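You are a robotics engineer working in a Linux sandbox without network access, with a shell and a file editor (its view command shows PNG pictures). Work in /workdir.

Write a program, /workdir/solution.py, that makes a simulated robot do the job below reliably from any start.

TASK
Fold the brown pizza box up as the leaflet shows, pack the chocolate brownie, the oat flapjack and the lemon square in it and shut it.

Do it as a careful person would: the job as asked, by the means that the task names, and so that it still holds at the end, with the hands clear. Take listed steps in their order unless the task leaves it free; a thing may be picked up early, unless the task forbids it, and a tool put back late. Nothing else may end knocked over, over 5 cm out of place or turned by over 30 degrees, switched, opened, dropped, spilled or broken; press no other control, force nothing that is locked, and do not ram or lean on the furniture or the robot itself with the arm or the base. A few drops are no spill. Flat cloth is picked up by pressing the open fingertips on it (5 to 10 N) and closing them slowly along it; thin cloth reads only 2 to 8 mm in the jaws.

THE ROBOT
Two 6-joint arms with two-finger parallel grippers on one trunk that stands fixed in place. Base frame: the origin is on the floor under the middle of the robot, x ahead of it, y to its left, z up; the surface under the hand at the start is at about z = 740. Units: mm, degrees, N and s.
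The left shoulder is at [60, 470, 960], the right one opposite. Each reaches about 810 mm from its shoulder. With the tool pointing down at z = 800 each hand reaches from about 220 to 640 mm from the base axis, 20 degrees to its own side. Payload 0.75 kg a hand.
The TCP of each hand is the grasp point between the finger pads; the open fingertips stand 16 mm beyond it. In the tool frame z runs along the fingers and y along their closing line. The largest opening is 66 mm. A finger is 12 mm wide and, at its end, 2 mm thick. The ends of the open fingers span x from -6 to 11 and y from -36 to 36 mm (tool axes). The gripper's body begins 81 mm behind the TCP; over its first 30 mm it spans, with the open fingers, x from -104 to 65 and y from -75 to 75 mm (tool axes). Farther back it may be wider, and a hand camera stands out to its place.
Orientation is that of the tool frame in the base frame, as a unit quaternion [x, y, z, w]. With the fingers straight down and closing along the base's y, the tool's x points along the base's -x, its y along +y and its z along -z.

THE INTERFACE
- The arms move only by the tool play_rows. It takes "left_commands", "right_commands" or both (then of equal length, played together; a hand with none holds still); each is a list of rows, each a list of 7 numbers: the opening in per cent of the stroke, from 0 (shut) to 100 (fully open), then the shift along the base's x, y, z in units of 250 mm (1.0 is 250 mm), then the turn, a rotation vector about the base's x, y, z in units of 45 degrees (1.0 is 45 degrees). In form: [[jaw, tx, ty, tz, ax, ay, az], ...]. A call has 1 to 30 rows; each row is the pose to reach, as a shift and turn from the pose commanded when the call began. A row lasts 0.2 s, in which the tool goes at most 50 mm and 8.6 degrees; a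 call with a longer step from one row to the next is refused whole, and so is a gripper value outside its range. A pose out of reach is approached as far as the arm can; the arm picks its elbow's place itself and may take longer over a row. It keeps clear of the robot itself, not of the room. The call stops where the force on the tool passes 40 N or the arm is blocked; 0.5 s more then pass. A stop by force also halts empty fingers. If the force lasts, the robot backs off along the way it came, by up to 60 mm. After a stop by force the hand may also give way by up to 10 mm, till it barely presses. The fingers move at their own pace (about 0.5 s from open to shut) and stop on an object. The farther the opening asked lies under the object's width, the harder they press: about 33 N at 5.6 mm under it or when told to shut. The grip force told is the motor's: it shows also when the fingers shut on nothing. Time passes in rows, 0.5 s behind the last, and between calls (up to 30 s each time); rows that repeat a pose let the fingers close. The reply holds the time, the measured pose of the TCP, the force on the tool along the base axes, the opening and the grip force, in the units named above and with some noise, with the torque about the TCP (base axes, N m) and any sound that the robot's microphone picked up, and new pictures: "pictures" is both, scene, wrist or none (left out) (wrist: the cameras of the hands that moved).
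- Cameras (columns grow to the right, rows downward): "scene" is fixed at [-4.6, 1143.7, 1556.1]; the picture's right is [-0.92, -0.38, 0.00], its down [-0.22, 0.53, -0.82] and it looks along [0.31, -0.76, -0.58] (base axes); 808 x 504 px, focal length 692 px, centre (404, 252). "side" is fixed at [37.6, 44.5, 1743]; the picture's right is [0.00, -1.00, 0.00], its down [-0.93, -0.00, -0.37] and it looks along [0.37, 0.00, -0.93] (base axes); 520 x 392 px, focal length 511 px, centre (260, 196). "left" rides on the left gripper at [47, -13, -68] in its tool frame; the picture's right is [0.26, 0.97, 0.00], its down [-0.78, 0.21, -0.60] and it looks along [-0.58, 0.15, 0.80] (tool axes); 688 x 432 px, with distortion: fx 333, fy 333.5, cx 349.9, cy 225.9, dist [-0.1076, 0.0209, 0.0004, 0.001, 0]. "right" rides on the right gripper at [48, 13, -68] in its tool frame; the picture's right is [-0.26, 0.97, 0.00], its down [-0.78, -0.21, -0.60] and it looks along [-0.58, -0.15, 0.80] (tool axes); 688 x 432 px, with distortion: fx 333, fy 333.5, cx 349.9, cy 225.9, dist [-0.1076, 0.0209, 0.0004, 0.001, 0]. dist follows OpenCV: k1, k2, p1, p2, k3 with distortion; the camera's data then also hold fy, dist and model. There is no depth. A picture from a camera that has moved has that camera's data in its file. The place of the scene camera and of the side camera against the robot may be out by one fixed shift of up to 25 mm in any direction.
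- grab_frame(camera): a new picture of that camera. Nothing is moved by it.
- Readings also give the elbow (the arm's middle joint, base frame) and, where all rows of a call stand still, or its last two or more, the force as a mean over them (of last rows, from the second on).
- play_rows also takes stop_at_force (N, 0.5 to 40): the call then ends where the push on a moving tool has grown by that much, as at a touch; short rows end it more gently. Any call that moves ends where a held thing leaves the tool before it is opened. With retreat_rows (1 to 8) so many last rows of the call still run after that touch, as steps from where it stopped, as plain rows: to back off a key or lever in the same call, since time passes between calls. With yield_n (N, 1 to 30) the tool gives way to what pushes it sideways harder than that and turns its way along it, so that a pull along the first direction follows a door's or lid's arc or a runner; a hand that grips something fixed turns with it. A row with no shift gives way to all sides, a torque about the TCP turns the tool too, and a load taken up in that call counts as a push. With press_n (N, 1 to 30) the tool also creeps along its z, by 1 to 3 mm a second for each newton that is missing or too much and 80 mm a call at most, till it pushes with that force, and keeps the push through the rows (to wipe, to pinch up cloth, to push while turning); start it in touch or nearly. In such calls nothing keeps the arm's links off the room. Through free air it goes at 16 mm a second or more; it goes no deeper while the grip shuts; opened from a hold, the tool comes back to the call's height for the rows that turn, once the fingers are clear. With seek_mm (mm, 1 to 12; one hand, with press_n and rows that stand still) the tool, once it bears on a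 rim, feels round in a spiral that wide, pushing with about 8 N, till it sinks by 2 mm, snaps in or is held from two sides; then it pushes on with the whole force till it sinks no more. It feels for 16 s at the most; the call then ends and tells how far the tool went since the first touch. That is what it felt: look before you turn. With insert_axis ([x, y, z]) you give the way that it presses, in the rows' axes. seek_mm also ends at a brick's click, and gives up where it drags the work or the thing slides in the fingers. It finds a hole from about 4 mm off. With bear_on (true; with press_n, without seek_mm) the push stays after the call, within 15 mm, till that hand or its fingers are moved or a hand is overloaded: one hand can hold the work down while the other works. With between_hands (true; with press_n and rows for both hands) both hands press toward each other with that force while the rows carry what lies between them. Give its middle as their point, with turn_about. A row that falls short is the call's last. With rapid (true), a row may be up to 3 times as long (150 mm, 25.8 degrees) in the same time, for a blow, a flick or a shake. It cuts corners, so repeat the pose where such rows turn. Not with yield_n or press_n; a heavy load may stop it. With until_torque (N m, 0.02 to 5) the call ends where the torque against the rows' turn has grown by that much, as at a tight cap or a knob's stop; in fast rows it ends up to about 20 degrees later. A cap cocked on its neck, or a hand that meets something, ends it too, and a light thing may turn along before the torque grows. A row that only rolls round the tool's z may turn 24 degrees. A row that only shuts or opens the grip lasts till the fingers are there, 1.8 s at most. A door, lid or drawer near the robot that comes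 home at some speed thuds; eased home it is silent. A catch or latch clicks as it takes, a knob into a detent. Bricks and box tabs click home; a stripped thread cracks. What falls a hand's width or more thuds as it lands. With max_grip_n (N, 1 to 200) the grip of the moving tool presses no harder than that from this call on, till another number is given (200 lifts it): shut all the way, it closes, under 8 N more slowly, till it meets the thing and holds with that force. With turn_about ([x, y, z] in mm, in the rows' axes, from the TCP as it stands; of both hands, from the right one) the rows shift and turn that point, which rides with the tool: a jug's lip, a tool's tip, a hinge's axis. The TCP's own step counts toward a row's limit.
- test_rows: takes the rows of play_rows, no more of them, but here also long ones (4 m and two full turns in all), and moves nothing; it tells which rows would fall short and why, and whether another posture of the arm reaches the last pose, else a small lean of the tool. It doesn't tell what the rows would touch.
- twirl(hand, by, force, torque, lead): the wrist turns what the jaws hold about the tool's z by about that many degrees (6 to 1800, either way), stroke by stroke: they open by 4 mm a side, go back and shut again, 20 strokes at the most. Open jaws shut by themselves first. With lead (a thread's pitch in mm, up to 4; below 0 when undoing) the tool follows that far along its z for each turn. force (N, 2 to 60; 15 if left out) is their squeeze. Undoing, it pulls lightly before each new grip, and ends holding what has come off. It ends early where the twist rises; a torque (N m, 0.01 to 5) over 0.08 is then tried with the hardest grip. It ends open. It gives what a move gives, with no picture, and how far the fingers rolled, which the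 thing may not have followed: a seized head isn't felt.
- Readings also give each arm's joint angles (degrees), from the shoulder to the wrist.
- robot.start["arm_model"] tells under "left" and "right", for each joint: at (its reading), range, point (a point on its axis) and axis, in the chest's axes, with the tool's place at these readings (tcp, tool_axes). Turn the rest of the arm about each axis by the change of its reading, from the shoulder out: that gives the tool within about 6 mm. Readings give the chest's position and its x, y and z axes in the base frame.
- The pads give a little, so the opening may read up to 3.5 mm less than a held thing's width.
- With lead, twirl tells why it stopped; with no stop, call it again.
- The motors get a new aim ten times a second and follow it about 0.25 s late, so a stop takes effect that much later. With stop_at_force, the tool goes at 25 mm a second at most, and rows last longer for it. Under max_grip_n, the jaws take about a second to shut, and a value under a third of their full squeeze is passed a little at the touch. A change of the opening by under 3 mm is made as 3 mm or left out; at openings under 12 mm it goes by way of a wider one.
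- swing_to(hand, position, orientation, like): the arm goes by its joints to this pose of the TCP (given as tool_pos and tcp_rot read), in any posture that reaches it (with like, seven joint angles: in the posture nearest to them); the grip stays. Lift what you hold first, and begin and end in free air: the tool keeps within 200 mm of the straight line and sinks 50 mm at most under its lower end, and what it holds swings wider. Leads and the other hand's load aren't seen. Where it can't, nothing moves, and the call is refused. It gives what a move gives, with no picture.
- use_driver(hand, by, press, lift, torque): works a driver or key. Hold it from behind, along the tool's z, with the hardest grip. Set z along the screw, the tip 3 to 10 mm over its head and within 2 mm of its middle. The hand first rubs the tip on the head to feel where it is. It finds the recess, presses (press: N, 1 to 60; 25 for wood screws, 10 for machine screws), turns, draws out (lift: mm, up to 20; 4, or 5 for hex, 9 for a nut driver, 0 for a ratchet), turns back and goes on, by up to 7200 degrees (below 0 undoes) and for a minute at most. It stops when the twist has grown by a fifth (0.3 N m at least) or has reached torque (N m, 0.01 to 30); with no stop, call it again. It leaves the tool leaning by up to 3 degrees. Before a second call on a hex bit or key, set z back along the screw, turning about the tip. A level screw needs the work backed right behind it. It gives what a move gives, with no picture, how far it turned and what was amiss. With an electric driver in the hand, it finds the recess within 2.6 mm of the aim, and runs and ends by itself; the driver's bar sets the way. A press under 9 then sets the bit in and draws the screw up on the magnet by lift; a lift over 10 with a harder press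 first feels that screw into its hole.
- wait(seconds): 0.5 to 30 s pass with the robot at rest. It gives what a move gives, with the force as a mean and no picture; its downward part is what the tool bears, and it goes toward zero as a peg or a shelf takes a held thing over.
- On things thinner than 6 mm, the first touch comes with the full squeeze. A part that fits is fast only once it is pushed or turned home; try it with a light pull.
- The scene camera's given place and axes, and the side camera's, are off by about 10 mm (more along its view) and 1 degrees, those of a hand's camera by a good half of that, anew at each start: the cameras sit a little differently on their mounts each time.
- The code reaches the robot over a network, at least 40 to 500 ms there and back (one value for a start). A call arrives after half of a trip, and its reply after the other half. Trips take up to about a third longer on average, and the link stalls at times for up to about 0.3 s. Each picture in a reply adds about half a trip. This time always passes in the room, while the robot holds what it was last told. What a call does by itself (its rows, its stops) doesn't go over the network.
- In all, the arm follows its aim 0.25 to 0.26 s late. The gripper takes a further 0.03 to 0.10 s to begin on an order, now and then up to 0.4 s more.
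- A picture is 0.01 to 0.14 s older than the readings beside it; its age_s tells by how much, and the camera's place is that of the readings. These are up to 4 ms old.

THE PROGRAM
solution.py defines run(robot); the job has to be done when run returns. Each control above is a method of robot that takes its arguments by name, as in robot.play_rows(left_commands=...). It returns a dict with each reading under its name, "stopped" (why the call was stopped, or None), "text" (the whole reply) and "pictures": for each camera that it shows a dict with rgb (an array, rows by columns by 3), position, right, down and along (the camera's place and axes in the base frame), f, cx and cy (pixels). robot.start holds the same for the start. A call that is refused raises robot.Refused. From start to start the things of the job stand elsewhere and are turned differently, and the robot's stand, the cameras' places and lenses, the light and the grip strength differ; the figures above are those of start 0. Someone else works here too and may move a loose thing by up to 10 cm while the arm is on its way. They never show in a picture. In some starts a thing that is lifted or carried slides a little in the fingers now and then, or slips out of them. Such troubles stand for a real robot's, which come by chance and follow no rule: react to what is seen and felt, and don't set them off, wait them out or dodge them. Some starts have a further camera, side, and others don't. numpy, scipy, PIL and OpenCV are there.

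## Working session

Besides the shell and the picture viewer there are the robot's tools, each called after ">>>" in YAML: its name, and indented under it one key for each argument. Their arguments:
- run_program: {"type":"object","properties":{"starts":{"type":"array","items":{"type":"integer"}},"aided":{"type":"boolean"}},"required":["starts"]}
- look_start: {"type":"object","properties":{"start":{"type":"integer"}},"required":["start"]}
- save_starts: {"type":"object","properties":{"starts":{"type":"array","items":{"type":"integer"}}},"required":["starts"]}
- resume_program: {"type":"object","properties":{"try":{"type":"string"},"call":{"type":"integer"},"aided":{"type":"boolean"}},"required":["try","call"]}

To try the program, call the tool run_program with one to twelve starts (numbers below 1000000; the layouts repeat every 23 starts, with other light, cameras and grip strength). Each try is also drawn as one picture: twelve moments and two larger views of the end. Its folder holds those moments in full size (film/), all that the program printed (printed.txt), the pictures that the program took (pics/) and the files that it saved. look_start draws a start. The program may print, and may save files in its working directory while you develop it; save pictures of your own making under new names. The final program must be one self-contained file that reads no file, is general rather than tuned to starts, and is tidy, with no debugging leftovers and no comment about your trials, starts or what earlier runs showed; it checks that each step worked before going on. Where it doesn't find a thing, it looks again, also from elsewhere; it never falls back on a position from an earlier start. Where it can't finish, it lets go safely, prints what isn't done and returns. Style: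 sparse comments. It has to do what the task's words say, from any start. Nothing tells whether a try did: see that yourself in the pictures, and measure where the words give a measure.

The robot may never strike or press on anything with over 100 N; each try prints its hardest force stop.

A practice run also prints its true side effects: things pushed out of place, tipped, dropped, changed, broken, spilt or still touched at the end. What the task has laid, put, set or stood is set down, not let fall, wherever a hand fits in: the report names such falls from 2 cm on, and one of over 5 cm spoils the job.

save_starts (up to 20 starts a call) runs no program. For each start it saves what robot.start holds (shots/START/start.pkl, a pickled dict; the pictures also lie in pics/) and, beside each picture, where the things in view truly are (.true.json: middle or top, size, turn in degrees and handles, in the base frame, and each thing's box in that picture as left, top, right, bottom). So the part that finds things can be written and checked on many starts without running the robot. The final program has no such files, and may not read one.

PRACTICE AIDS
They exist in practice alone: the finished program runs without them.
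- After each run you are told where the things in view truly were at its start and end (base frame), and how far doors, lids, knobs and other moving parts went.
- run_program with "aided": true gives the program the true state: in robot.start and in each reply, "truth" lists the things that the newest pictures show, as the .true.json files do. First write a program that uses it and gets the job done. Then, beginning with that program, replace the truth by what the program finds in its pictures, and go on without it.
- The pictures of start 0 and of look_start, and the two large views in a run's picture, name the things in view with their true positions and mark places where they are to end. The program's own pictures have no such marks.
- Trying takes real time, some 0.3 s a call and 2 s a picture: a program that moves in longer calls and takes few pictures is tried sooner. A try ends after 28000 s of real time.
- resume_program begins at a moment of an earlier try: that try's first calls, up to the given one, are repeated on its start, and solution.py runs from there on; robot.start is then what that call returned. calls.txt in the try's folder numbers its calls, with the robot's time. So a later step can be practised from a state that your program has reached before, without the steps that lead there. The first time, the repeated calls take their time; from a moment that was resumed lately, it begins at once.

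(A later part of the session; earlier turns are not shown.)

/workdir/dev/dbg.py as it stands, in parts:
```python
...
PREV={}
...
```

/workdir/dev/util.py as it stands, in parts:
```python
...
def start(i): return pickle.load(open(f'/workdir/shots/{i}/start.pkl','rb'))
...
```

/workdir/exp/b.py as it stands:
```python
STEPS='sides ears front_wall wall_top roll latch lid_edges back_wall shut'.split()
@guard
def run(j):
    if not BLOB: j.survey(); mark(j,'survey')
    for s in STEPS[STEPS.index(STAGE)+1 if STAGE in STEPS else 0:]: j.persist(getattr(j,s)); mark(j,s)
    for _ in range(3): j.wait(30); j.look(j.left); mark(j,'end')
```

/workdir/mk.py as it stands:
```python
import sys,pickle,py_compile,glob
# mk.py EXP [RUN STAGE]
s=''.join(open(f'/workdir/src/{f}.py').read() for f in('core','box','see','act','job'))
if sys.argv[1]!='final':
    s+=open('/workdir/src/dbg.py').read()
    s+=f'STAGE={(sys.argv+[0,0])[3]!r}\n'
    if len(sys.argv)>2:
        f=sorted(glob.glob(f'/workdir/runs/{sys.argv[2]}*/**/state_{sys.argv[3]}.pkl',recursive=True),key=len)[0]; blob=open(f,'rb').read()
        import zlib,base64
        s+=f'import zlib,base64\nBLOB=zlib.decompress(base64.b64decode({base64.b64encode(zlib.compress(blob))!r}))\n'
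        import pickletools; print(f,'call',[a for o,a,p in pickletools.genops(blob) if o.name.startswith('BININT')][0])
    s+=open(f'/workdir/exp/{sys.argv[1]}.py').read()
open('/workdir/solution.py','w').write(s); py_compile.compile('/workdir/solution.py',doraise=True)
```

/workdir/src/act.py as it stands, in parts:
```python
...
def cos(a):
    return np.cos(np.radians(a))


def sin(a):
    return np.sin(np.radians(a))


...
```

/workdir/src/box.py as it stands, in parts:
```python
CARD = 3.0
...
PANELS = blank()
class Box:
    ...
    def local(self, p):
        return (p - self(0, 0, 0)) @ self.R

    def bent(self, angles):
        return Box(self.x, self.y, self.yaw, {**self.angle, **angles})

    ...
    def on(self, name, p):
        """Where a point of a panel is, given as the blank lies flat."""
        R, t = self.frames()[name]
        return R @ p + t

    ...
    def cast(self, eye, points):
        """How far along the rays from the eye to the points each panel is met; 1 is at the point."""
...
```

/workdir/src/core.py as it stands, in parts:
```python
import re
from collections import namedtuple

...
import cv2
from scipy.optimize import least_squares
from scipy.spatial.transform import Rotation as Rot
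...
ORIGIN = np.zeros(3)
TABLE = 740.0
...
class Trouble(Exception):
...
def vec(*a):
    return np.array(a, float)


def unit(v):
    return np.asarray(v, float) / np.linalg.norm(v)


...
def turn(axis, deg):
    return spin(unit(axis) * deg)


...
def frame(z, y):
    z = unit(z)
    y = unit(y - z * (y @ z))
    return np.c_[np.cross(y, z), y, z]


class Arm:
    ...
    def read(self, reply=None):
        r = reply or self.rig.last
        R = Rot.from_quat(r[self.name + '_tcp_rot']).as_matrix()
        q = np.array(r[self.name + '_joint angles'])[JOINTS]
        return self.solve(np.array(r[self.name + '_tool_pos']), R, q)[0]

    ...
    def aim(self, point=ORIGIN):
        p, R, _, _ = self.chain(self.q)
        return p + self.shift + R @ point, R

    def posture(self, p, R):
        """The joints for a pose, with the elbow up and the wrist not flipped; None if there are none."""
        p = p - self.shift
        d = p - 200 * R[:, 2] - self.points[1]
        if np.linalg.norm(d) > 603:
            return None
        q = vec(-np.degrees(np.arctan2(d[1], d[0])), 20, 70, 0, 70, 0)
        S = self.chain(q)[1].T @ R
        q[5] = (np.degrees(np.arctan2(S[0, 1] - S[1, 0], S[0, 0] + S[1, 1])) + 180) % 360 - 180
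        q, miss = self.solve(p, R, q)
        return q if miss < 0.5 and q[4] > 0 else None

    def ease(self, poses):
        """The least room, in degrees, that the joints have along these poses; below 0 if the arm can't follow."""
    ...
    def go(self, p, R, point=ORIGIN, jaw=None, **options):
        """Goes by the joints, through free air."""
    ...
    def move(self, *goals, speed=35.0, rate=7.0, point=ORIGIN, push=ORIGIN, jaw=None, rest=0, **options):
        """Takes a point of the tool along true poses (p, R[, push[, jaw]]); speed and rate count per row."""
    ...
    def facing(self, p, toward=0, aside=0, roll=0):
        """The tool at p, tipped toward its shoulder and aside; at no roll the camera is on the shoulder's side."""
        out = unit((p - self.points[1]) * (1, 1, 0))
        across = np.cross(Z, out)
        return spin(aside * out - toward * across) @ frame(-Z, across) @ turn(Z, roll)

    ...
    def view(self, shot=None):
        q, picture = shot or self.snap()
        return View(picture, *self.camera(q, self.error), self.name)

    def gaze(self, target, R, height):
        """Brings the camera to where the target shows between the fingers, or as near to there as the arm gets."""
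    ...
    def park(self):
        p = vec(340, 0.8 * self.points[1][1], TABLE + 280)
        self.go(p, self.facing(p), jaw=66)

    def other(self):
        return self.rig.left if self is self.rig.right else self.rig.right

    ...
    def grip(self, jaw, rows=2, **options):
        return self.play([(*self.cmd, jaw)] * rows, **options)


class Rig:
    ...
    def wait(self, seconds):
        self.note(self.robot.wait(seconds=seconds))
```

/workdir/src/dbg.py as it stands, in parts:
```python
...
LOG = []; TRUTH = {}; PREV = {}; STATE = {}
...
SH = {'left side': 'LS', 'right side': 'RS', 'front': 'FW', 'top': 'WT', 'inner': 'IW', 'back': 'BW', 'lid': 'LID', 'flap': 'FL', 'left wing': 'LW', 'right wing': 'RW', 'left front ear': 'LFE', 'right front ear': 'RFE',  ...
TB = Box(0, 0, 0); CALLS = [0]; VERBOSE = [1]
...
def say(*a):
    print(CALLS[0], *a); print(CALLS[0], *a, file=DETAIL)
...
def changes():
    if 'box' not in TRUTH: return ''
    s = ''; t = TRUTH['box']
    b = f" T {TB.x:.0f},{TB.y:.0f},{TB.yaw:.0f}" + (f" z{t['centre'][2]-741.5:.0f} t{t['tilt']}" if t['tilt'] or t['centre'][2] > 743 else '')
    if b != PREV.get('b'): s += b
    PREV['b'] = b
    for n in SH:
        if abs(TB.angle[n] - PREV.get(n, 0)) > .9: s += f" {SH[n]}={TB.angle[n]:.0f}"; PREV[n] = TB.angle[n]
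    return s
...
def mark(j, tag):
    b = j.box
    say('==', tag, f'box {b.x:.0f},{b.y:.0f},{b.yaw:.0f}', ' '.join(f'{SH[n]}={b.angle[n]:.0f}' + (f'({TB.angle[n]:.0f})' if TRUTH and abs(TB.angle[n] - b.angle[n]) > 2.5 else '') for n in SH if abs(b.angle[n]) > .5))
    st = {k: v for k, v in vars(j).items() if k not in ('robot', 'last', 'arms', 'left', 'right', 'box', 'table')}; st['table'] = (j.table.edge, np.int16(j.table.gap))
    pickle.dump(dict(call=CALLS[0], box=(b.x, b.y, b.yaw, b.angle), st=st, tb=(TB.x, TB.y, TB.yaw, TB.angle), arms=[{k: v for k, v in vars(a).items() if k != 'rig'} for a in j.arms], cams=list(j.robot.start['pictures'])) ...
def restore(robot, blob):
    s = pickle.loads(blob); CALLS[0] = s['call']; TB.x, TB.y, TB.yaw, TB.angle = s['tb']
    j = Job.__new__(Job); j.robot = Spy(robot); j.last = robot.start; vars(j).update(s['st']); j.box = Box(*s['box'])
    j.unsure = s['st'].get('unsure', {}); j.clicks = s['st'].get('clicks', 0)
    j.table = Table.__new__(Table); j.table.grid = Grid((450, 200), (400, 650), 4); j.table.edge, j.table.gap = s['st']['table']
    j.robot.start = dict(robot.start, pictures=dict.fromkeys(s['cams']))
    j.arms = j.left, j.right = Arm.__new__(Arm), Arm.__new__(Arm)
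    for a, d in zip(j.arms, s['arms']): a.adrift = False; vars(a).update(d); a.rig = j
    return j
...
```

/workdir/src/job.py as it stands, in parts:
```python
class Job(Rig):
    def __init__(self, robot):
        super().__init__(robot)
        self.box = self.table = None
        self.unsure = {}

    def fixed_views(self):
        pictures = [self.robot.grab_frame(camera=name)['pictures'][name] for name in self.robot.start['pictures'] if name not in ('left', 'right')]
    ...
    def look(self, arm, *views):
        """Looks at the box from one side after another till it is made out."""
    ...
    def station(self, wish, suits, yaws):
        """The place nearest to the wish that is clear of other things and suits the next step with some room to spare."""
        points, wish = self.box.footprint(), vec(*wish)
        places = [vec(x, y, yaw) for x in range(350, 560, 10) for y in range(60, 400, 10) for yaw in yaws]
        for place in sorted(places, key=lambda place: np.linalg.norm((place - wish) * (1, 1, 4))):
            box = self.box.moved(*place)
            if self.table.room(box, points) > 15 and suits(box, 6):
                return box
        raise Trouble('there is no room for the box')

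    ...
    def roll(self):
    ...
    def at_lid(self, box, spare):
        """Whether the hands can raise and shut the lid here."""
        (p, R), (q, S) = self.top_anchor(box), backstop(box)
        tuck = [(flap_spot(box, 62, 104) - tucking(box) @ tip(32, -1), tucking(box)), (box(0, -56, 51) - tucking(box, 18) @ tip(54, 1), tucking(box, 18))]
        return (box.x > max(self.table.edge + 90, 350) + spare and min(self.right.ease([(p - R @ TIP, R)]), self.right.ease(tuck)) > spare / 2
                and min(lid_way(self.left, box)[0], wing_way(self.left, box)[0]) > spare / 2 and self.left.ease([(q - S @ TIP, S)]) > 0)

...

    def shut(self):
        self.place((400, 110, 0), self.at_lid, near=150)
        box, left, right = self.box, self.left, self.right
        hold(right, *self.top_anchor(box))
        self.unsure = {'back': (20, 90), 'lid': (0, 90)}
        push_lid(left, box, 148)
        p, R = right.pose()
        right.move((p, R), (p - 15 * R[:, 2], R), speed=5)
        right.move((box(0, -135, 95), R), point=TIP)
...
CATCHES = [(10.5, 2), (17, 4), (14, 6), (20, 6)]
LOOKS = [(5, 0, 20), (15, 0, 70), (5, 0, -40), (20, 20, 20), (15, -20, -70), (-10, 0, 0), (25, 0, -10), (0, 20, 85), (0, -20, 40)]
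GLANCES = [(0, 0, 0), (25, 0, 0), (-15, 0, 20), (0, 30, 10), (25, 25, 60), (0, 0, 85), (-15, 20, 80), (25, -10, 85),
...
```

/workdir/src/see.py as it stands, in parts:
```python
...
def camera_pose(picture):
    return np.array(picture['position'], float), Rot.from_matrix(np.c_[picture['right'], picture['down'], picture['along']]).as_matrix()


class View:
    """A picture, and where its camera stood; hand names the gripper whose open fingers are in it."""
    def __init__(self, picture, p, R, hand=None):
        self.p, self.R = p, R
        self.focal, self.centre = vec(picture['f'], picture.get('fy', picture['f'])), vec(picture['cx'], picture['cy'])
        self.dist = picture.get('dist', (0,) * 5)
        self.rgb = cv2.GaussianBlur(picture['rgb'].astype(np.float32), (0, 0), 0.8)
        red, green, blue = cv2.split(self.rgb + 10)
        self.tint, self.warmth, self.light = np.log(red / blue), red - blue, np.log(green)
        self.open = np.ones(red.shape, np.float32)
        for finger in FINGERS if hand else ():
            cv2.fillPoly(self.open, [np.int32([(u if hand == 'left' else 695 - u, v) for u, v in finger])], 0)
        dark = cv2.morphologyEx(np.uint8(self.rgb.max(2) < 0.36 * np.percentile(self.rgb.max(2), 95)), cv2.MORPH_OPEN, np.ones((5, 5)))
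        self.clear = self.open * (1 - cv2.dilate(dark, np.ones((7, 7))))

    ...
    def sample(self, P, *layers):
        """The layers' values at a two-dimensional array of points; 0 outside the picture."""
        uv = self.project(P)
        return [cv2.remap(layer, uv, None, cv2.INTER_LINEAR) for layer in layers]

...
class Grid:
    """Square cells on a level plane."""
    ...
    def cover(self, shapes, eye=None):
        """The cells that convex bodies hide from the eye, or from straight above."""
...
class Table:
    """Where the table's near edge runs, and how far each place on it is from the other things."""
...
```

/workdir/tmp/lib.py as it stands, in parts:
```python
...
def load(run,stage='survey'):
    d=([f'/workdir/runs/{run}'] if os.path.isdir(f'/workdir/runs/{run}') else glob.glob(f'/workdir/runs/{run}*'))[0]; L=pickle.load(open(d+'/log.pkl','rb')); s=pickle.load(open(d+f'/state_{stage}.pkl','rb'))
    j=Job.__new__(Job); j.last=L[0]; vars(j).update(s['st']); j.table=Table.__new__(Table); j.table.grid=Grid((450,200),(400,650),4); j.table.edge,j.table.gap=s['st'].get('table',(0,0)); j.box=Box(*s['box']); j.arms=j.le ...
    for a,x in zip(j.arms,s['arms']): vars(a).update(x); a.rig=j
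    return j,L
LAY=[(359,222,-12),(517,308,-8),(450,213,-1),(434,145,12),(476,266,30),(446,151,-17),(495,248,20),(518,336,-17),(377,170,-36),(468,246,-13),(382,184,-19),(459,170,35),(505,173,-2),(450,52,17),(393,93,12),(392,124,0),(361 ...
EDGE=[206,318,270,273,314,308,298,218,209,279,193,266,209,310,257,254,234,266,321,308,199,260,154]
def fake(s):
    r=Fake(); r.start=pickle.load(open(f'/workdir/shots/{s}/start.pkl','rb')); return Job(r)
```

```bash
cd /workdir; cat > src/cake.py <<'E'


CAKES = {'chocolate brownie': (46, 46, 20), 'oat flapjack': (70, 34, 19), 'lemon square': (56, 40, 19)}
BOARD = 8.0
GENTLE = 3.5


class Cake:
    def __init__(self, name, p, yaw):
        self.name, self.p, self.yaw, self.size = name, p, yaw, vec(*CAKES[name])

    def corners(self):
        return self.p + np.array(list(product((-0.5, 0.5), (-0.5, 0.5), (0, 1)))) * self.size @ turn(Z, self.yaw).T

    def hue(self, view):
        return view.redness if 'brownie' in self.name else view.tint - view.redness

    def rim(self, eye, *gaps):
        """Points so many mm outside of the outline that the cake has from the eye, level with its top."""
        P, top = self.corners(), self.p[2] + self.size[2]
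        P = eye + (P - eye) * (eye[2] - top) / (eye[2] - P[:, 2:])
        a = P[cv2.convexHull(np.float32(P[:, :2]), returnPoints=False)[:, 0]]
        rim = np.array([(p + t * (q - p), unit(np.cross(q - p, Z))) for p, q in zip(a, np.roll(a, -1, 0))
                        if np.linalg.norm(q - p) > 25 for t in np.linspace(0.1, 0.9, 12)])
        return np.array([rim[:, 0] + gap * rim[:, 1] for gap in gaps])

    def contrast(self, view, gap):
        hue, opened = view.sample(self.rim(view.p, -gap, -gap / 2, gap / 2, gap), self.hue(view), view.open)
        return (hue[:2] - hue[2:]).mean(0) * (opened.min(0) > 0.99)

    def refined(self, view):
        def moved(x):
            return Cake(self.name, self.p + (*x[:2], 0), self.yaw + 2 * x[2])

        x = np.zeros(3)
        for gap in (5, 2):
            x = minimize(lambda x: -np.tanh(3 * moved(x).contrast(view, gap)).mean(), x, method='Nelder-Mead',
                         options={'initial_simplex': np.r_[[x], x + gap / 2 * np.eye(3)], 'xatol': 0.1}).x
        return moved(x)

    def likeness(self, view):
        """The share of the outline along which the picture shows this cake's colour ending."""
        contrast = self.contrast(view, 3)
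        redness = np.median(view.sample(self.rim(view.p, -9), view.redness)[0])
        return np.mean(contrast > max(0.06, 0.35 * np.median(contrast))) * ((redness > 0.27) == ('brownie' in self.name))

    def settled(self, view, box):
        """The cake put on what it is seen to lie on: the box's floor, the board or the table."""
        tint, clear = view.sample(Grid(self.p, 200, 8).points, view.tint, view.clear)
        around, seen = view.sample(self.rim(view.p, 6, 9), view.tint, view.open)
        board = np.median(around[seen > 0.99]) > np.percentile(tint[clear > 0.99], 15) + 0.1
        z = TABLE + (CARD if abs(box.local(self.p)[:2]).max() < 85 else BOARD * board)
        ray = self.p + self.size[2] / 2 * Z - view.p
        return Cake(self.name, self.p + ray * (z - self.p[2]) / ray[2], self.yaw).refined(view)

    def inside(self, box):
        """Whether the cake lies on the box's floor, clear of where the lid's wings and flap come down."""
        x, y, _ = box.local(self.corners()).T
        return abs(x).max() < 76.5 and -73 < y.min() and y.max() < 86


def spot(view, name, centre, half, box):
    """The cake, if the view shows it within half mm of the centre; else None."""
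    top = TABLE + BOARD + CAKES[name][2]
    grid, patch = Grid(centre, half + 60, 3, top), Grid(centre, 60, 3, top)
    hue, seen = view.sample(grid.points, Cake(name, centre, 0).hue(view), view.open)
    seen *= (box.cast(view.p, grid.points.reshape(-1, 3)).min(0) > 1).reshape(seen.shape)
    scores = []
    for yaw in range(0, 180, 15):
        body = patch.cover([Cake(name, vec(*centre[:2], TABLE + BOARD), yaw).corners()], view.p)
        (n, a, aa), (m, b, bb) = ([cv2.filter2D(seen * hue ** k, -1, np.float32(part / part.sum()), borderType=cv2.BORDER_CONSTANT) for k in range(3)]
                                  for part in (body, cv2.dilate(body, np.ones((7, 7))) - body))
        a, aa, b, bb = a / (n + 1e-3), aa / (n + 1e-3), b / (m + 1e-3), bb / (m + 1e-3)
        scores.append((a - b) / np.sqrt(abs(aa - a * a) + abs(bb - b * b) + 0.004) * (n > 0.9) * (m > 0.6))
    scores, found = np.array(scores), []
    for _ in range(3):
        k, j, i = np.unravel_index(scores.argmax(), scores.shape)
        if scores[k, j, i] > 0.8:
            found.append(Cake(name, vec(*grid.points[j, i, :2], TABLE + BOARD), 15.0 * k).refined(view).settled(view, box))
        scores[:, max(j - 12, 0):j + 12, max(i - 12, 0):i + 12] = 0
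    best = max(found, key=lambda cake: cake.likeness(view), default=None)
    return best if best and best.likeness(view) > 0.8 else None
E
sed -i 's/^from collections import namedtuple/from collections import namedtuple\nfrom itertools import product/; s/^from scipy.optimize import least_squares/from scipy.optimize import least_squares, minimize/' src/core.py
sed -i 's/self.tint, self.warmth, self.light = np.log(red \/ blue), red - blue, np.log(green)/self.tint, self.redness, self.warmth, self.light = np.log(red \/ blue), np.log(red \/ green), red - blue, np.log(green)/' src/see.py
sed -i "s/('core','box','see','act','job')/('core','box','see','act','cake','job')/" mk.py tmp/lib.py
cd tmp; cat > t16.py <<'E'
from lib import *
import json
ims=[]
for s in range(40):
    f=glob.glob(f'/workdir/shots/{s}/**/*right*.true.json',recursive=True)[0]
    d=json.load(open(f)); d=d if isinstance(d,list) else d.get('things',d)
    T={x['name']:x for x in d}
    st=pickle.load(open(f'/workdir/shots/{s}/start.pkl','rb')); pic=st['pictures']['right']; v=View(pic,*camera_pose(pic),'right')
    box=Box(*LAY[s%23]); o=''; t=time.time()
    for n in CAKES:
        c=spot(v,n,vec(*T['oat flapjack']['centre']),170,box); x=T[n]
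        m=90 if 'brow' in n else 180
        o+=' | '+(f"{c.p[0]-x['centre'][0]:4.0f},{c.p[1]-x['centre'][1]:4.0f} z{c.p[2]-740:.0f} y{(c.yaw-x['yaw']+m/2)%m-m/2:3.0f} {c.likeness(v):.2f}" if c else '          -           ')
    print(s,o,'%.1f'%(time.time()-t))
E
python3 t16.py
```

```text
0  |   -0,   6 z8 y  3 1.00 |   -6,   7 z8 y  4 1.00 |  -10,   9 z8 y  3 1.00 2.8
1  |  -27,  -6 z8 y  0 1.00 |           -            |           -            2.7
2  |           -            |           -            |           -            3.3
3  |   -4, -11 z8 y -1 1.00 |   -3, -13 z8 y -2 1.00 |           -            3.3
4  |           -            |           -            |           -            0.4
5  |           -            |   -9,  12 z8 y -2 0.98 |           -            2.3
6  |           -            |           -            |           -            0.4
7  |   12, -12 z8 y -4 1.00 |    8, -10 z8 y -3 1.00 |    5,  -7 z8 y -3 1.00 2.5
8  |           -            |           -            |   12,  -1 z8 y -1 1.00 2.3
9  |   43, -12 z8 y -3 1.00 |   48, -21 z8 y -4 1.00 |   56, -30 z8 y -4 1.00 3.0
10  |    1, -12 z8 y  4 1.00 |   -4,  -7 z8 y  4 1.00 |   -8,  -4 z8 y  4 1.00 2.4
11  |   13,  -9 z8 y -2 1.00 |   10,  -5 z8 y -2 1.00 |    9,  -0 z8 y -2 1.00 2.7
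12  |           -            |           -            |   -2,   0 z8 y -1 1.00 3.1
13  |           -            |   13, -44 z8 y -2 1.00 |   14, -45 z8 y -1 1.00 3.4
14  |   -5, -16 z8 y  3 1.00 |   -9, -19 z8 y  2 1.00 |           -            2.8
15  |           -            |   11,   2 z8 y -3 1.00 |   11,  -4 z8 y -4 1.00 2.8
16  |    7,  16 z8 y  6 0.83 |   -1,  18 z8 y  5 1.00 |           -            3.5
17  |  -10,  -0 z8 y -2 1.00 |  -10,  -2 z8 y -2 1.00 |   -7,  -3 z8 y -1 1.00 2.9
18  |           -            |           -            |           -            3.1
19  |           -            |           -            |           -            3.5
20  |           -            |           -            |           -            1.7
21  |    1, -21 z8 y -3 1.00 |    2, -21 z8 y -0 1.00 |    4, -23 z8 y  0 0.98 3.6
22  |           -            |   -8, -26 z8 y  3 1.00 |  -12, -26 z8 y  3 0.92 3.4
23  |    3,   9 z8 y  4 1.00 |   -1,  12 z8 y  4 1.00 |           -            3.4
24  |  -22,   3 z8 y  2 1.00 |           -            |           -            3.5
25  |    2,   8 z0 y -0 0.98 |           -            |           -            3.3
26  |           -            |    4, -35 z8 y -3 1.00 |    8, -33 z8 y -3 1.00 3.3
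27  |           -            |           -            |           -            3.1
28  |           -            |           -            |           -            3.7
29  |   -8,   1 z8 y  1 0.90 |           -            |  -12,   4 z8 y  2 0.83 2.8
30  |    3, -11 z8 y -3 1.00 |   -1,  -9 z8 y -3 1.00 |   -3,  -6 z8 y -3 1.00 3.2
31  |           -            |   18, -11 z8 y -2 1.00 |   16, -14 z8 y -2 1.00 2.9
32  |   21,  -5 z8 y -3 1.00 |   24, -14 z8 y -4 1.00 |   31, -24 z8 y -4 1.00 2.8
33  |           -            |           -            |   -9, -13 z8 y  4 1.00 3.1
34  |           -            |           -            |           -            0.4
35  |    5,   4 z8 y -1 1.00 |    4,   3 z8 y -1 1.00 |    3,   0 z8 y -1 1.00 2.8
36  |   -1, -23 z8 y -2 1.00 |    0, -28 z8 y -3 1.00 |           -            2.6
37  |    8,  -8 z8 y  2 1.00 |    4, -10 z8 y  2 1.00 |    2, -12 z8 y  2 1.00 2.7
38  |   12,   0 z8 y -3 0.90 |           -            |    7,  -5 z8 y -4 1.00 3.3
39  |           -            |           -            |           -            2.0
```

```bash
cd /workdir; cat >> src/cake.py <<'E'


PAD = vec(3.5, 0, 8)
Grasp = namedtuple('Grasp', 'cost arm width heading lean aside')


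def grasp_pose(grasp, p, swing=0.0):
    """The tool at a cake whose underside is at p."""
    R = turn(Z, grasp.heading + swing) @ frame(-Z, Y) @ turn(Y, grasp.lean) @ turn(X, grasp.aside)
    rise = 4 + 6 * abs(sin(grasp.lean)) + 8 * cos(grasp.lean) + grasp.width / 2 * abs(sin(grasp.aside))
    return p + rise * Z - R @ PAD, R


def fits(box, cakes, p, R, jaw):
    """Whether the gripper stands clear of the box and the cakes."""
    body = [(x, y, -81) for x in range(-104, 66, 13) for y in range(-75, 76, 15)] + [(x, y, -55) for x in (30, 48, 65) for y in (-35, 0, 35)]
    fingers = [(x * (8.5 + 0.2 * h) + 2.5, y * (jaw / 2 + 2 + 0.33 * h), 16 - h) for x in (-1, 0, 1) for y in (-1, 1) for h in range(0, 90, 8)]
    points = p + np.array(body + fingers) @ R.T
    x, y, z = box.local(points).T
    walls = (abs(x) < 90) & (abs(y + 1.5) < 94) & ((abs(x) > 79.5) | (abs(y - 2) > 79.5))
    lid = (abs(x) < 90) & (y > 89) & (z < ((y - 89) * sin(box.angle['back']) + 44) / cos(min(box.angle['back'], 80)))
    touching = [(abs((points - cake.p) @ turn(Z, cake.yaw)) < cake.size * (0.5, 0.5, 1) + 2).all(1).any() for cake in cakes]
    return not (lid.any() or (walls & (z < 55)).any() or any(touching))


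def grasps(arm, cake, penalty):
    """The ways in which the arm can take the cake, leaning so that the pads stay nearly upright."""
    for quarter, lean, aside in product(range(4), range(-35, 36, 5), (0, -10, 10)):
        width = cake.size[1 - quarter % 2]
        grasp = Grasp(penalty + abs(lean) + 3 * abs(aside) + 40 * (width > 50), arm, width, cake.yaw + 90 * quarter, lean, aside)
        p, R = grasp_pose(grasp, cake.p)
        if width < 60 and arm.ease([(p, R), (p + 55 * Z, R), (p - 90 * R[:, 2], R)]) > 3:
            yield grasp


def carriage(box, grasp, start, goal, swing):
    """Poses that take a cake from above its place to above the goal, low except over the box's wall."""
    way = [start + t * (goal - start) for t in np.linspace(0, 1, 13)]
    heights = [np.interp(abs(box.local(p)[:2]).max(), (140, 175), (61, 36)) for p in way]
    return [grasp_pose(grasp, vec(*p[:2], TABLE + z), swing * t) for p, z, t in zip(way, heights, np.linspace(0, 1, 13))]


def delivery(box, cakes, cake, options, goal):
    """The best grasp, and the turn on the way, with which the cake can be set down at the goal."""
    for grasp in options:
        a, b = (p - grasp.arm.points[1] for p in (cake.p, goal))
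        natural = np.degrees(np.arctan2(b[1], b[0]) - np.arctan2(a[1], a[0]))
        for swing in natural + np.array(sorted(range(-135, 136, 15), key=abs)):
            p, R = grasp_pose(grasp, goal, swing)
            if (grasp.arm.spans(p + 58 * Z, R, 4) and fits(box, cakes, p, R, grasp.width + 12)
                    and grasp.arm.ease(carriage(box, grasp, cake.p, goal, swing)[::3] + [(p, R)]) > 3):
                return grasp, swing


def packing(box, cakes, names, options):
    """Places on the floor for the named cakes, each with room for any turn; returns the first one's, with its grasp and turn."""
    lying = [cake for cake in cakes if cake.name not in names]
    radius = {name: np.hypot(*CAKES[name][:2]) / 2 for name in names}
    plans = {}

    def gap(cake, p):
        return np.linalg.norm(np.maximum(abs((box(*p, 0) - cake.p) @ turn(Z, cake.yaw)) - cake.size / 2, 0)[:2])

    def plan(name, p):
        if (name, p) not in plans:
            cake = next(cake for cake in cakes if cake.name == name)
            free = [grasp for grasp in options[name] if fits(box, [c for c in cakes if c is not cake], *grasp_pose(grasp, cake.p), min(66, grasp.width + 20))]
            plans[name, p] = delivery(box, lying, cake, free, box(*p, CARD))
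        return plans[name, p]

    ranked = []
    for places in product(*[list(product(np.linspace(r - 72, 72 - r, 5), np.linspace(r - 68, 77 - r, 5))) for r in radius.values()]):
        chosen = list(zip(names, places))
        room = min([8] + [gap(cake, p) - radius[name] for name, p in chosen for cake in lying]
                   + [np.hypot(p[0] - q[0], p[1] - q[1]) - radius[a] - radius[b] for (a, p), (b, q) in combinations(chosen, 2)])
        if room > 1 - 3 * len(lying) and all(plan(*choice) for choice in chosen):
            ranked.append((sum(plan(*choice)[0].cost for choice in chosen) - 3 * room + 0.01 * np.abs(places).sum(), places[0]))
    if ranked:
        p = min(ranked)[1]
        return box(*p, CARD), *plan(names[0], p)
E
python3 - <<'E'
s=open('/workdir/src/core.py').read()
s=s.replace("import product","import combinations, product")
s=s.replace('''    def posture(self, p, R):
        """The joints for a pose, with the elbow up and the wrist not flipped; None if there are none."""
        p = p - self.shift
        d = p - 200 * R[:, 2] - self.points[1]
        if np.linalg.norm(d) > 603:
            return None
''','''    def spans(self, p, R, spare=0):
        return np.linalg.norm(p - self.shift - 200 * R[:, 2] - self.points[1]) < 603 - spare

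    def posture(self, p, R):
        """The joints for a pose, with the elbow up and the wrist not flipped; None if there are none."""
        if not self.spans(p, R):
            return None
        p = p - self.shift
        d = p - 200 * R[:, 2] - self.points[1]
''')
open('/workdir/src/core.py','w').write(s)
E
cd tmp; cat >> lib.py <<'E'
import json
def things(s):
    T={}
    for f in glob.glob(f'/workdir/shots/{s}/**/*.true.json',recursive=True):
        d=json.load(open(f)); d=d if isinstance(d,list) else d.get('things',d)
        for x in d: T[x['name']]=x
    return T
def world(s):
    j=fake(s); T=things(s)
    j.cakes={n:Cake(n,vec(*T[n]['centre'][:2],748),T[n]['yaw']) for n in CAKES}
    f=j.cakes['oat flapjack']; t=j.table=Table.__new__(Table); t.grid=g=Grid((450,200),(400,650),4); t.edge=EDGE[s]
    board=f.p+np.array([(a*55,b*125,0) for a in(-1,1) for b in(-1,1)])@turn(Z,f.yaw+4).T
    free=1-cv2.dilate(g.cover([board]),np.ones((3,3))); free[(g.points[...,0]>630)&(g.points[...,1]>20)&(g.points[...,1]<450)]=0
    t.gap=4*(cv2.distanceTransform(free,cv2.DIST_L2,5)-cv2.distanceTransform(1-free,cv2.DIST_L2,5))
    j.box=Box(*LAY[s]); return j
DONE={**dict.fromkeys(PANELS,90.0),'base':0,'left tab':0,'right tab':0,'back':41,'lid':0,'flap':55}
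E
cat > t17.py <<'E'
from lib import *
for s in map(int,sys.argv[1:]):
    j=world(s); j.box=j.box.bent(DONE); t=time.time()
    opt={n:sorted([g for arm,pen in((j.right,0),(j.left,15)) for g in grasps(arm,c,pen)],key=lambda g:g.cost) for n,c in j.cakes.items()}
    t1=time.time()-t
    b=j.station((350,0,0),lambda box,spare: box.x>max(j.table.edge+80,354)+spare,(0,-10,10,-20,20))
    cakes=list(j.cakes.values()); names=list(CAKES); o=''
    while names:
        r=packing(b,cakes,names,opt)
        if not r: o+=' NONE'; break
        p,g,sw=r; n=names.pop(0); i=list(CAKES).index(n); cakes[i]=Cake(n,p,cakes[i].yaw+sw)
        o+=f' | {g.arm.name[0]} w{g.width:.0f} l{g.lean} a{g.aside} {b.local(p)[:2].round()} y{(cakes[i].yaw-b.yaw)%180:.0f} {cakes[i].inside(b)}'
    print(s,b.x,b.y,b.yaw,'lid',j.at_lid(b,0),o,'%.0f %.0f'%(t1,time.time()-t),flush=True)
E
sed -i 's/for y in range(60, 400, 10)/for y in range(-20, 400, 10)/' ../src/job.py
(python3 t17.py 0 1 2 3 4 5 6 7 8 9 10 11 > a.txt &  python3 t17.py 12 13 14 15 16 17 18 19 20 21 22 > b.txt; wait); cat a.txt b.txt
```

```text
0 370.0 60.0 0.0 lid False  | r w46 l10 a0 [ 39. -15.] y40 True | r w34 l-20 a0 [ 0. 38.] y61 True | r w40 l0 a0 [-38. -34.] y170 True 2 8
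1 410.0 130.0 0.0 lid True  NONE 1 4
2 370.0 80.0 10.0 lid False  | r w46 l20 a0 [ 39. -15.] y59 True | r w34 l-25 a0 [-17.  38.] y49 True | r w40 l0 a0 [-38. -34.] y91 True 2 6
3 370.0 60.0 0.0 lid False  | r w46 l5 a0 [-39. -35.] y43 True | r w34 l15 a0 [-17.  38.] y74 True | r w40 l10 a0 [ 38. -15.] y40 True 2 9
4 410.0 20.0 0.0 lid False  | r w46 l-30 a0 [-39.  44.] y25 True | r w34 l15 a0 [33.  4.] y92 True | r w40 l0 a0 [-38. -34.] y141 True 1 4
5 400.0 60.0 0.0 lid True  | r w46 l-20 a0 [ 39. -15.] y46 True | r w34 l-25 a0 [ 0. 38.] y64 True | r w40 l0 a0 [-38. -34.] y2 True 1 5
6 390.0 130.0 10.0 lid False  NONE 1 3
7 370.0 140.0 10.0 lid False  | l w46 l-25 a0 [-39. -35.] y59 True | l w34 l15 a0 [-17.  38.] y168 True | l w40 l-15 a0 [ 38. -34.] y123 True 2 5
8 370.0 100.0 10.0 lid False  | r w46 l25 a0 [ 39. -15.] y149 True | r w34 l-30 a0 [-17.  38.] y78 True | r w40 l10 a0 [-38. -34.] y166 True 1 8
9 370.0 70.0 10.0 lid False  | r w46 l15 a0 [ 39. -15.] y118 True | r w34 l0 a0 [-33. -29.] y60 True | r w40 l-25 a0 [-0. 43.] y77 True 1 6
10 370.0 20.0 0.0 lid False  | r w46 l15 a0 [39. 44.] y45 True | r w34 l0 a0 [-33.  21.] y169 True | r w40 l0 a0 [ 38. -34.] y178 True 2 6
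11 370.0 80.0 10.0 lid False  | r w46 l20 a0 [ 39. -15.] y114 True | r w34 l-25 a0 [ 0. 38.] y58 True | r w40 l0 a0 [-38. -34.] y131 True 1 6
12 370.0 20.0 0.0 lid False  | r w46 l15 a0 [39. 44.] y44 True | r w34 l0 a0 [-33.  21.] y49 True | r w40 l0 a0 [  0. -34.] y61 True 2 5
13 400.0 0.0 0.0 lid False  | r w46 l5 a0 [-39. -35.] y44 True | r w34 l5 a0 [-17.  38.] y93 True | r w40 l-30 a0 [ 38. -34.] y163 True 1 4
14 370.0 10.0 0.0 lid False  | r w46 l-10 a0 [-39. -35.] y136 True | r w34 l-5 a0 [-17.  38.] y15 True | r w40 l0 a0 [ 38. -15.] y141 True 2 6
15 370.0 0.0 0.0 lid False  | r w46 l5 a0 [ 39. -35.] y47 True | r w34 l-5 a0 [ 0. 38.] y86 True | r w40 l0 a0 [-38. -34.] y88 True 2 4
16 370.0 0.0 0.0 lid False  | r w46 l10 a0 [-39. -35.] y45 True | r w34 l0 a0 [-17.  38.] y135 True | r w40 l-15 a0 [ 38. -34.] y173 True 1 4
17 370.0 0.0 0.0 lid False  | r w46 l5 a0 [ 39. -35.] y46 True | r w34 l5 a0 [17. 38.] y86 True | r w40 l0 a0 [-38. -34.] y139 True 2 4
18 410.0 0.0 0.0 lid False  | r w46 l5 a0 [-39. -35.] y42 True | r w34 l-5 a0 [ 33. -12.] y11 True | r w40 l0 a-10 [ 0. 43.] y157 True 2 5
19 400.0 0.0 0.0 lid False  | r w46 l5 a0 [ 39. -35.] y138 True | r w34 l-10 a0 [ 0. 38.] y21 True | r w40 l0 a0 [-38. -34.] y4 True 2 5
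20 370.0 0.0 0.0 lid False  | r w46 l5 a0 [-39. -35.] y43 True | r w34 l0 a0 [ 33. -12.] y98 True | r w40 l0 a0 [-38.  43.] y91 True 2 5
21 370.0 90.0 10.0 lid False  | r w46 l20 a0 [ 39. -15.] y149 True | r w34 l25 a0 [-17.  38.] y34 True | r w40 l-5 a0 [-38. -34.] y167 True 2 8
22 370.0 120.0 0.0 lid True  | r w46 l10 a10 [-39. -15.] y14 True | r w34 l-25 a0 [ 33. -29.] y78 True | l w40 l15 a0 [ 0. 43.] y136 True 2 7
```

```bash
cd /workdir/tmp; cat > t18.py <<'E'
from lib import *
for s,b in((1,(410,130,0)),(6,(390,130,10))):
    j=world(s); b=Box(*b,DONE); cakes=list(j.cakes.values())
    for n,c in j.cakes.items():
        opt=sorted([g for arm,pen in((j.right,0),(j.left,15)) for g in grasps(arm,c,pen)],key=lambda g:g.cost)
        free=[g for g in opt if fits(b,[x for x in cakes if x is not c],*grasp_pose(g,c.p),min(66,g.width+20))]
        print(s,n,len(opt),len(free),sorted({(g.arm.name[0],g.lean) for g in free if g.aside==0}))
        r=np.hypot(*CAKES[n][:2])/2
        for y in np.linspace(r-68,77-r,5)[::-1]:
            print(' '.join((lambda d:f'{d[0].arm.name[0]}{d[0].lean:3d}/{d[0].aside:3d}' if d else '    -   ')(delivery(b,[],c,free,b(x,y,3))) for x in np.linspace(r-72,72-r,5)))
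E
python3 t18.py
```

```text
1 chocolate brownie 93 83 [('l', -35), ('l', -30), ('l', -25), ('l', 20), ('l', 25), ('r', -35), ('r', -30), ('r', -25), ('r', -20), ('r', -15), ('r', -10), ('r', -5), ('r', 0), ('r', 5), ('r', 10), ('r', 15), ('r', 20), ('r', 25), ('r', 30), ('r', 35)]
l-30/  0 l 20/  0 l 20/  0 l 20/  0 l 20/  0
l 15/-10 l 20/  0 l 20/  0 l 20/  0 l 20/  0
l 15/-10 l 20/  0 l 20/  0 l 20/  0 l 20/  0
l 20/  0 r 35/  0 r 30/  0 l 20/  0 l 20/  0
l-25/  0 r-25/  0 l 20/  0 l-25/  0 l-25/  0
1 oat flapjack 20 20 [('r', -25), ('r', -20), ('r', -15), ('r', -10), ('r', -5), ('r', 0)]
    -        -        -        -        -   
    -        -        -        -        -   
    -        -        -        -        -   
    -        -        -        -        -   
r-25/  0 r-25/ 10 r-30/ 10     -        -   
1 lemon square 42 42 [('r', -35), ('r', -30), ('r', -25), ('r', -20), ('r', -15), ('r', -10), ('r', 15), ('r', 20), ('r', 25), ('r', 30), ('r', 35)]
    -        -        -        -        -   
    -        -        -        -        -   
    -        -        -        -        -   
    -        -        -        -        -   
    -    r-25/  0     -        -        -   
6 chocolate brownie 74 66 [('l', -35), ('l', -30), ('l', 25), ('r', -35), ('r', -30), ('r', -25), ('r', -20), ('r', -15), ('r', -10), ('r', -5), ('r', 0), ('r', 5), ('r', 10), ('r', 15), ('r', 20), ('r', 25), ('r', 30), ('r', 35)]
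    -    l-30/  0 l-30/  0 l-30/  0 l-30/  0
l-25/ 10 l 25/  0 l 25/  0 l 25/  0 l-30/  0
r-25/-10 l 25/  0 l 25/  0 l 25/  0 l-30/  0
l-30/  0 r 25/  0 l 25/  0 l 25/  0 l 25/  0
l-30/  0 r-25/  0 l-30/  0 l-30/  0 l-30/  0
6 oat flapjack 14 14 [('r', -30), ('r', -25), ('r', -20), ('r', -15), ('r', 10)]
    -        -        -        -        -   
    -        -        -        -        -   
r-30/-10     -        -        -        -   
r-20/-10     -        -        -        -   
r-20/-10 r-25/  0 r-25/ 10     -        -   
6 lemon square 20 20 [('r', -35), ('r', -30), ('r', -25), ('r', -20)]
    -        -        -        -        -   
    -        -        -        -        -   
r-25/-10 r-30/-10     -        -        -   
    -        -        -        -        -   
r-25/  0 r 15/-10 r-20/ 10     -        -   
```

```bash
cd /workdir; python3 - <<'E'
s=open('src/cake.py').read()
a=s.index('def grasps(')
s=s[:a]+'''def grasps(arms, box, cake, others):
    """The ways in which a hand can take the cake, the most upright first."""
    found = []
    for arm, quarter, lean, aside in product(arms, range(4), range(-35, 36, 5), (0, -10, 10)):
        width = cake.size[1 - quarter % 2]
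        grasp = Grasp(abs(lean) + 3 * abs(aside) + 40 * (width > 50), arm, width, cake.yaw + 90 * quarter, lean, aside)
        p, R = grasp_pose(grasp, cake.p)
        if (width < 60 and arm.spans(p, R) and fits(box, others, p, R, min(66, width + 20))
                and arm.ease([(p, R), (p + 55 * Z, R), (p - 90 * R[:, 2], R)]) > 3):
            found.append(grasp)
    return sorted(found, key=lambda grasp: grasp.cost)


def carriage(box, grasp, start, goal, swing):
    """Poses that take a cake from above its place to above the goal, low except over the box's wall."""
    way = [(start + t * (goal - start), t * swing) for t in np.linspace(0, 1, 13)]
    return [grasp_pose(grasp, vec(*p[:2], TABLE + np.interp(abs(box.local(p)[:2]).max(), (140, 175), (61, 36))), a) for p, a in way]


def delivery(box, others, cake, options, goal):
    """The best grasp, and the turn on the way, with which the cake can be set down at the goal."""
    for grasp in options:
        a, b = (p - grasp.arm.points[1] for p in (cake.p, goal))
        natural = np.degrees(np.arctan2(b[1], b[0]) - np.arctan2(a[1], a[0]))
        for swing in natural + np.array(sorted(range(-135, 136, 15), key=abs)):
            p, R = grasp_pose(grasp, goal, swing)
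            if (grasp.arm.spans(p + 58 * Z, R, 4) and fits(box, others, p, R, grasp.width + 12) and p[0] > 290
                    and grasp.arm.ease(carriage(box, grasp, cake.p, goal, swing)[::3] + [(p, R)]) > 3):
                return grasp, swing


def packing(arms, box, cakes, names, pull=ORIGIN):
    """Finds places in the box for the named cakes, each with room for any turn; returns the first one's, with its grasp and turn."""
    lying = [cake for cake in cakes.values() if cake.name not in names]
    radius = {name: np.hypot(*CAKES[name][:2]) / 2 for name in names}
    options = {name: grasps(arms, box, cakes[name], [cake for cake in cakes.values() if cake.name != name]) for name in names}

    @cache
    def gap(p):
        return min([99] + [np.linalg.norm(np.maximum(abs((box(*p, 0) - c.p) @ turn(Z, c.yaw)) - c.size / 2, 0)[:2]) for c in lying])

    @cache
    def plan(name, p):
        return delivery(box, lying, cakes[name], options[name], box(*p, CARD))

    ranked = []
    for places in product(*[list(product(np.linspace(r - 72, 72 - r, 5), np.linspace(r - 68, 77 - r, 5))) for r in radius.values()]):
        chosen = list(zip(names, places))
        room = min([8] + [gap(p) - radius[name] for name, p in chosen]
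                   + [np.hypot(p[0] - q[0], p[1] - q[1]) - radius[a] - radius[b] for (a, p), (b, q) in combinations(chosen, 2)])
        if room > 0 and all(plan(*choice) for choice in chosen):
            ranked.append((sum(plan(*choice)[0].cost for choice in chosen) - 3 * room - pull @ box(*places[0], 0), places[0]))
    if ranked:
        p = min(ranked)[1]
        return box(*p, CARD), *plan(names[0], p)
'''
open('src/cake.py','w').write(s)
s=open('src/core.py').read()
s=s.replace("from itertools","from functools import cache\nfrom itertools")
open('src/core.py','w').write(s)
j=open('src/job.py').read()
j=j.replace("        self.unsure = {}\n\n    def fixed_views","        self.unsure, self.cakes = {}, {}\n\n    def fixed_views")
j=j.replace("    def shut(self):",'''    def find(self, *names):
        """Looks for cakes where they last were, then all over the table; a find has to show from a second side too."""
        missing = list(names)
        for attempt, place in enumerate([self.cakes[name].p for name in names if name in self.cakes] + [*HAUNTS, self.box(0, 0, 0)] * 2):
            arm = self.left if place[1] > -20 else self.right
            arm.other().park()
            if not arm.gaze(place, arm.facing(place, 10, 0, (0, 40, -40)[attempt % 3]), 270):
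                continue
            view = arm.view()
            for cake in filter(None, [spot(view, name, place, 170, self.box) for name in missing]):
                for aside, roll in ((15, 30), (-15, -30), (0, 70)):
                    seen = arm.gaze(cake.p, arm.facing(cake.p, 5, aside, roll), 230) and spot(arm.view(), cake.name, cake.p, 12, self.box)
                    if seen and np.linalg.norm(seen.p[:2] - cake.p[:2]) < 10:
                        self.cakes[cake.name] = seen
                        missing.remove(cake.name)
                        break
            if not missing:
                return
        raise Trouble(f'the {missing[0]} is not found')

    def carry(self, cake, goal, grasp, swing):
        """Takes a cake to the goal, unless it turns out to lie elsewhere than planned for."""
        arm, jaw = grasp.arm, min(66, grasp.width + 20)
        arm.other().park()
        p, R = grasp_pose(grasp, cake.p)
        arm.go(p - 90 * R[:, 2] + 40 * Z * arm.spans(p - 90 * R[:, 2] + 40 * Z, R, 3), R, jaw=66)
        arm.move((p - 90 * R[:, 2], R), rest=1)
        seen = spot(arm.view(), cake.name, cake.p, 12, self.box)
        twist = seen and (seen.yaw - cake.yaw + 45) % 90 - 45
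        if not seen or np.linalg.norm(seen.p[:2] - cake.p[:2]) > 8 or abs(twist) > 8:
            return
        grasp, swing = grasp._replace(heading=grasp.heading + twist), swing - twist
        p, R = grasp_pose(grasp, seen.p)
        arm.move((p - 30 * R[:, 2], R), speed=20, jaw=jaw, rest=1)
        arm.move((p, R), speed=6, rest=1)
        arm.grip(0, rows=9, max_grip_n=GENTLE)
        try:
            arm.laden = True
            way = carriage(self.box, grasp, seen.p, goal, swing)
            for poses, speed in ((way[:1], 12), (way[1:], 22), ([grasp_pose(grasp, goal + 12 * Z, swing)], 14), ([grasp_pose(grasp, goal, swing)], 4)):
                if abs(arm.width() - grasp.width + 1) > 6:
                    raise Trouble(f'the {cake.name} is not in the hand')
                arm.move(*poses, speed=speed, rate=5, rest=1)
        finally:
            arm.laden = False
        self.cakes[cake.name] = Cake(cake.name, goal, seen.yaw + swing)
        arm.grip(grasp.width + 12, rows=4)
        p, R = arm.aim()
        arm.move((p + 30 * Z, R), speed=10)
        arm.move((p + 55 * Z - 50 * R[:, 2], R), speed=20)

    def pack(self):
        """Where the right hand can't reach far enough into the box, a cake is set down near by and then moved on."""
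        self.find(*CAKES)
        self.place((350, 0, 0), lambda box, spare: box.x > max(self.table.edge + 80, 354) + spare, near=25)
        names, far = list(CAKES), 3 * unit(self.box(0, 0, 0) - self.right.points[1])
        for i, name in enumerate(names):
            for _ in range(7):
                self.find(name)
                cake, later = self.cakes[name], [n for n in names[i + 1:] if not self.cakes[n].inside(self.box)]
                if cake.inside(self.box) and (not later or packing(self.arms, self.box, self.cakes, later)):
                    break
                plan = packing(self.arms, self.box, self.cakes, [name] + later) or packing(self.arms, self.box, self.cakes, [name], far)
                if cake.inside(self.box) and (not plan or np.linalg.norm(plan[0] - cake.p) < 15):
                    break
                if not plan:
                    raise Trouble(f'the {name} is out of reach')
                self.carry(cake, *plan)
                self.right.park()
                self.look(self.left)
            else:
                raise Trouble(f'the {name} does not get into the box')

    def shut(self):''')
j=j.replace("LOOKS = [","HAUNTS = [vec(x, y, TABLE) for x, y in ((480, -170), (420, -280), (420, -60), (580, -100), (580, -270), (520, 60), (400, -420))]\nLOOKS = [")
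open('src/job.py','w').write(j)
d=open('src/dbg.py').read()
d=d.replace("j.clicks = s['st'].get('clicks', 0)","j.clicks = s['st'].get('clicks', 0); j.cakes = {n: Cake(n, *c) for n, c in s.get('cakes', {}).items()}")
d=d.replace("'box', 'table')}","'box', 'table', 'cakes')}").replace("pickle.dump(dict(call=CALLS[0], box=","pickle.dump(dict(call=CALLS[0], cakes={n: (c.p, c.yaw) for n, c in j.cakes.items()}, box=")
d=d.replace("    for n in SH:\n        if abs(TB.angle[n] - PREV","""    for n in CAKES:
        if n in TRUTH:
            x = TRUTH[n]; c = f" {n.split()[1][:4]}{TB.local(vec(*x['centre'])).round().astype(int) if abs(TB.local(vec(*x['centre']))[:2]).max()<100 else np.int32(x['centre'])}{x['yaw']:.0f}" + (f"t{x['tilt']}" if x['tilt'] else '')
            if c != PREV.get(n): s += c
            PREV[n] = c
    for n in SH:
        if abs(TB.angle[n] - PREV""")
d+='''_spot = spot
def spot(view, name, centre, half, box):
    c = _spot(view, name, centre, half, box); x = TRUTH.get(name)
    LOG.append(dict(spot=dict(name=name, centre=centre, half=half, box=(box.x, box.y, box.yaw, box.angle), view=(view.p, view.R), truth=x, n=CALLS[0])))
    m = 90 if 'brow' in name else 180
    (say if not c else detail)('spot', name, half, (f"err {c.p[:2] - x['centre'][:2]} z{c.p[2] - 740:.0f} {(c.yaw - x['yaw'] + m / 2) % m - m / 2:.1f}" if x else f'{c.p}') + f' {c.likeness(view):.2f}' if c else None)
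    return c
_carry = Job.carry
def carry(j, cake, goal, grasp, swing):
    say('carry', cake.name, cake.p, grasp.arm.name, grasp.lean, grasp.aside, j.box.local(goal)[:2], round(swing)); return _carry(j, cake, goal, grasp, swing)
Job.carry = carry
'''
open('src/dbg.py','w').write(d)
b=open('exp/b.py').read().replace("back_wall shut","back_wall pack shut").replace("    for _ in range(3): j.wait(30); j.look(j.left); mark(j,'end')\n","")
open('exp/b.py','w').write(b)
E
python3 mk.py b 087_start16 back_wall
```

```text
/workdir/runs/087_start16/state_back_wall.pkl call 656
```

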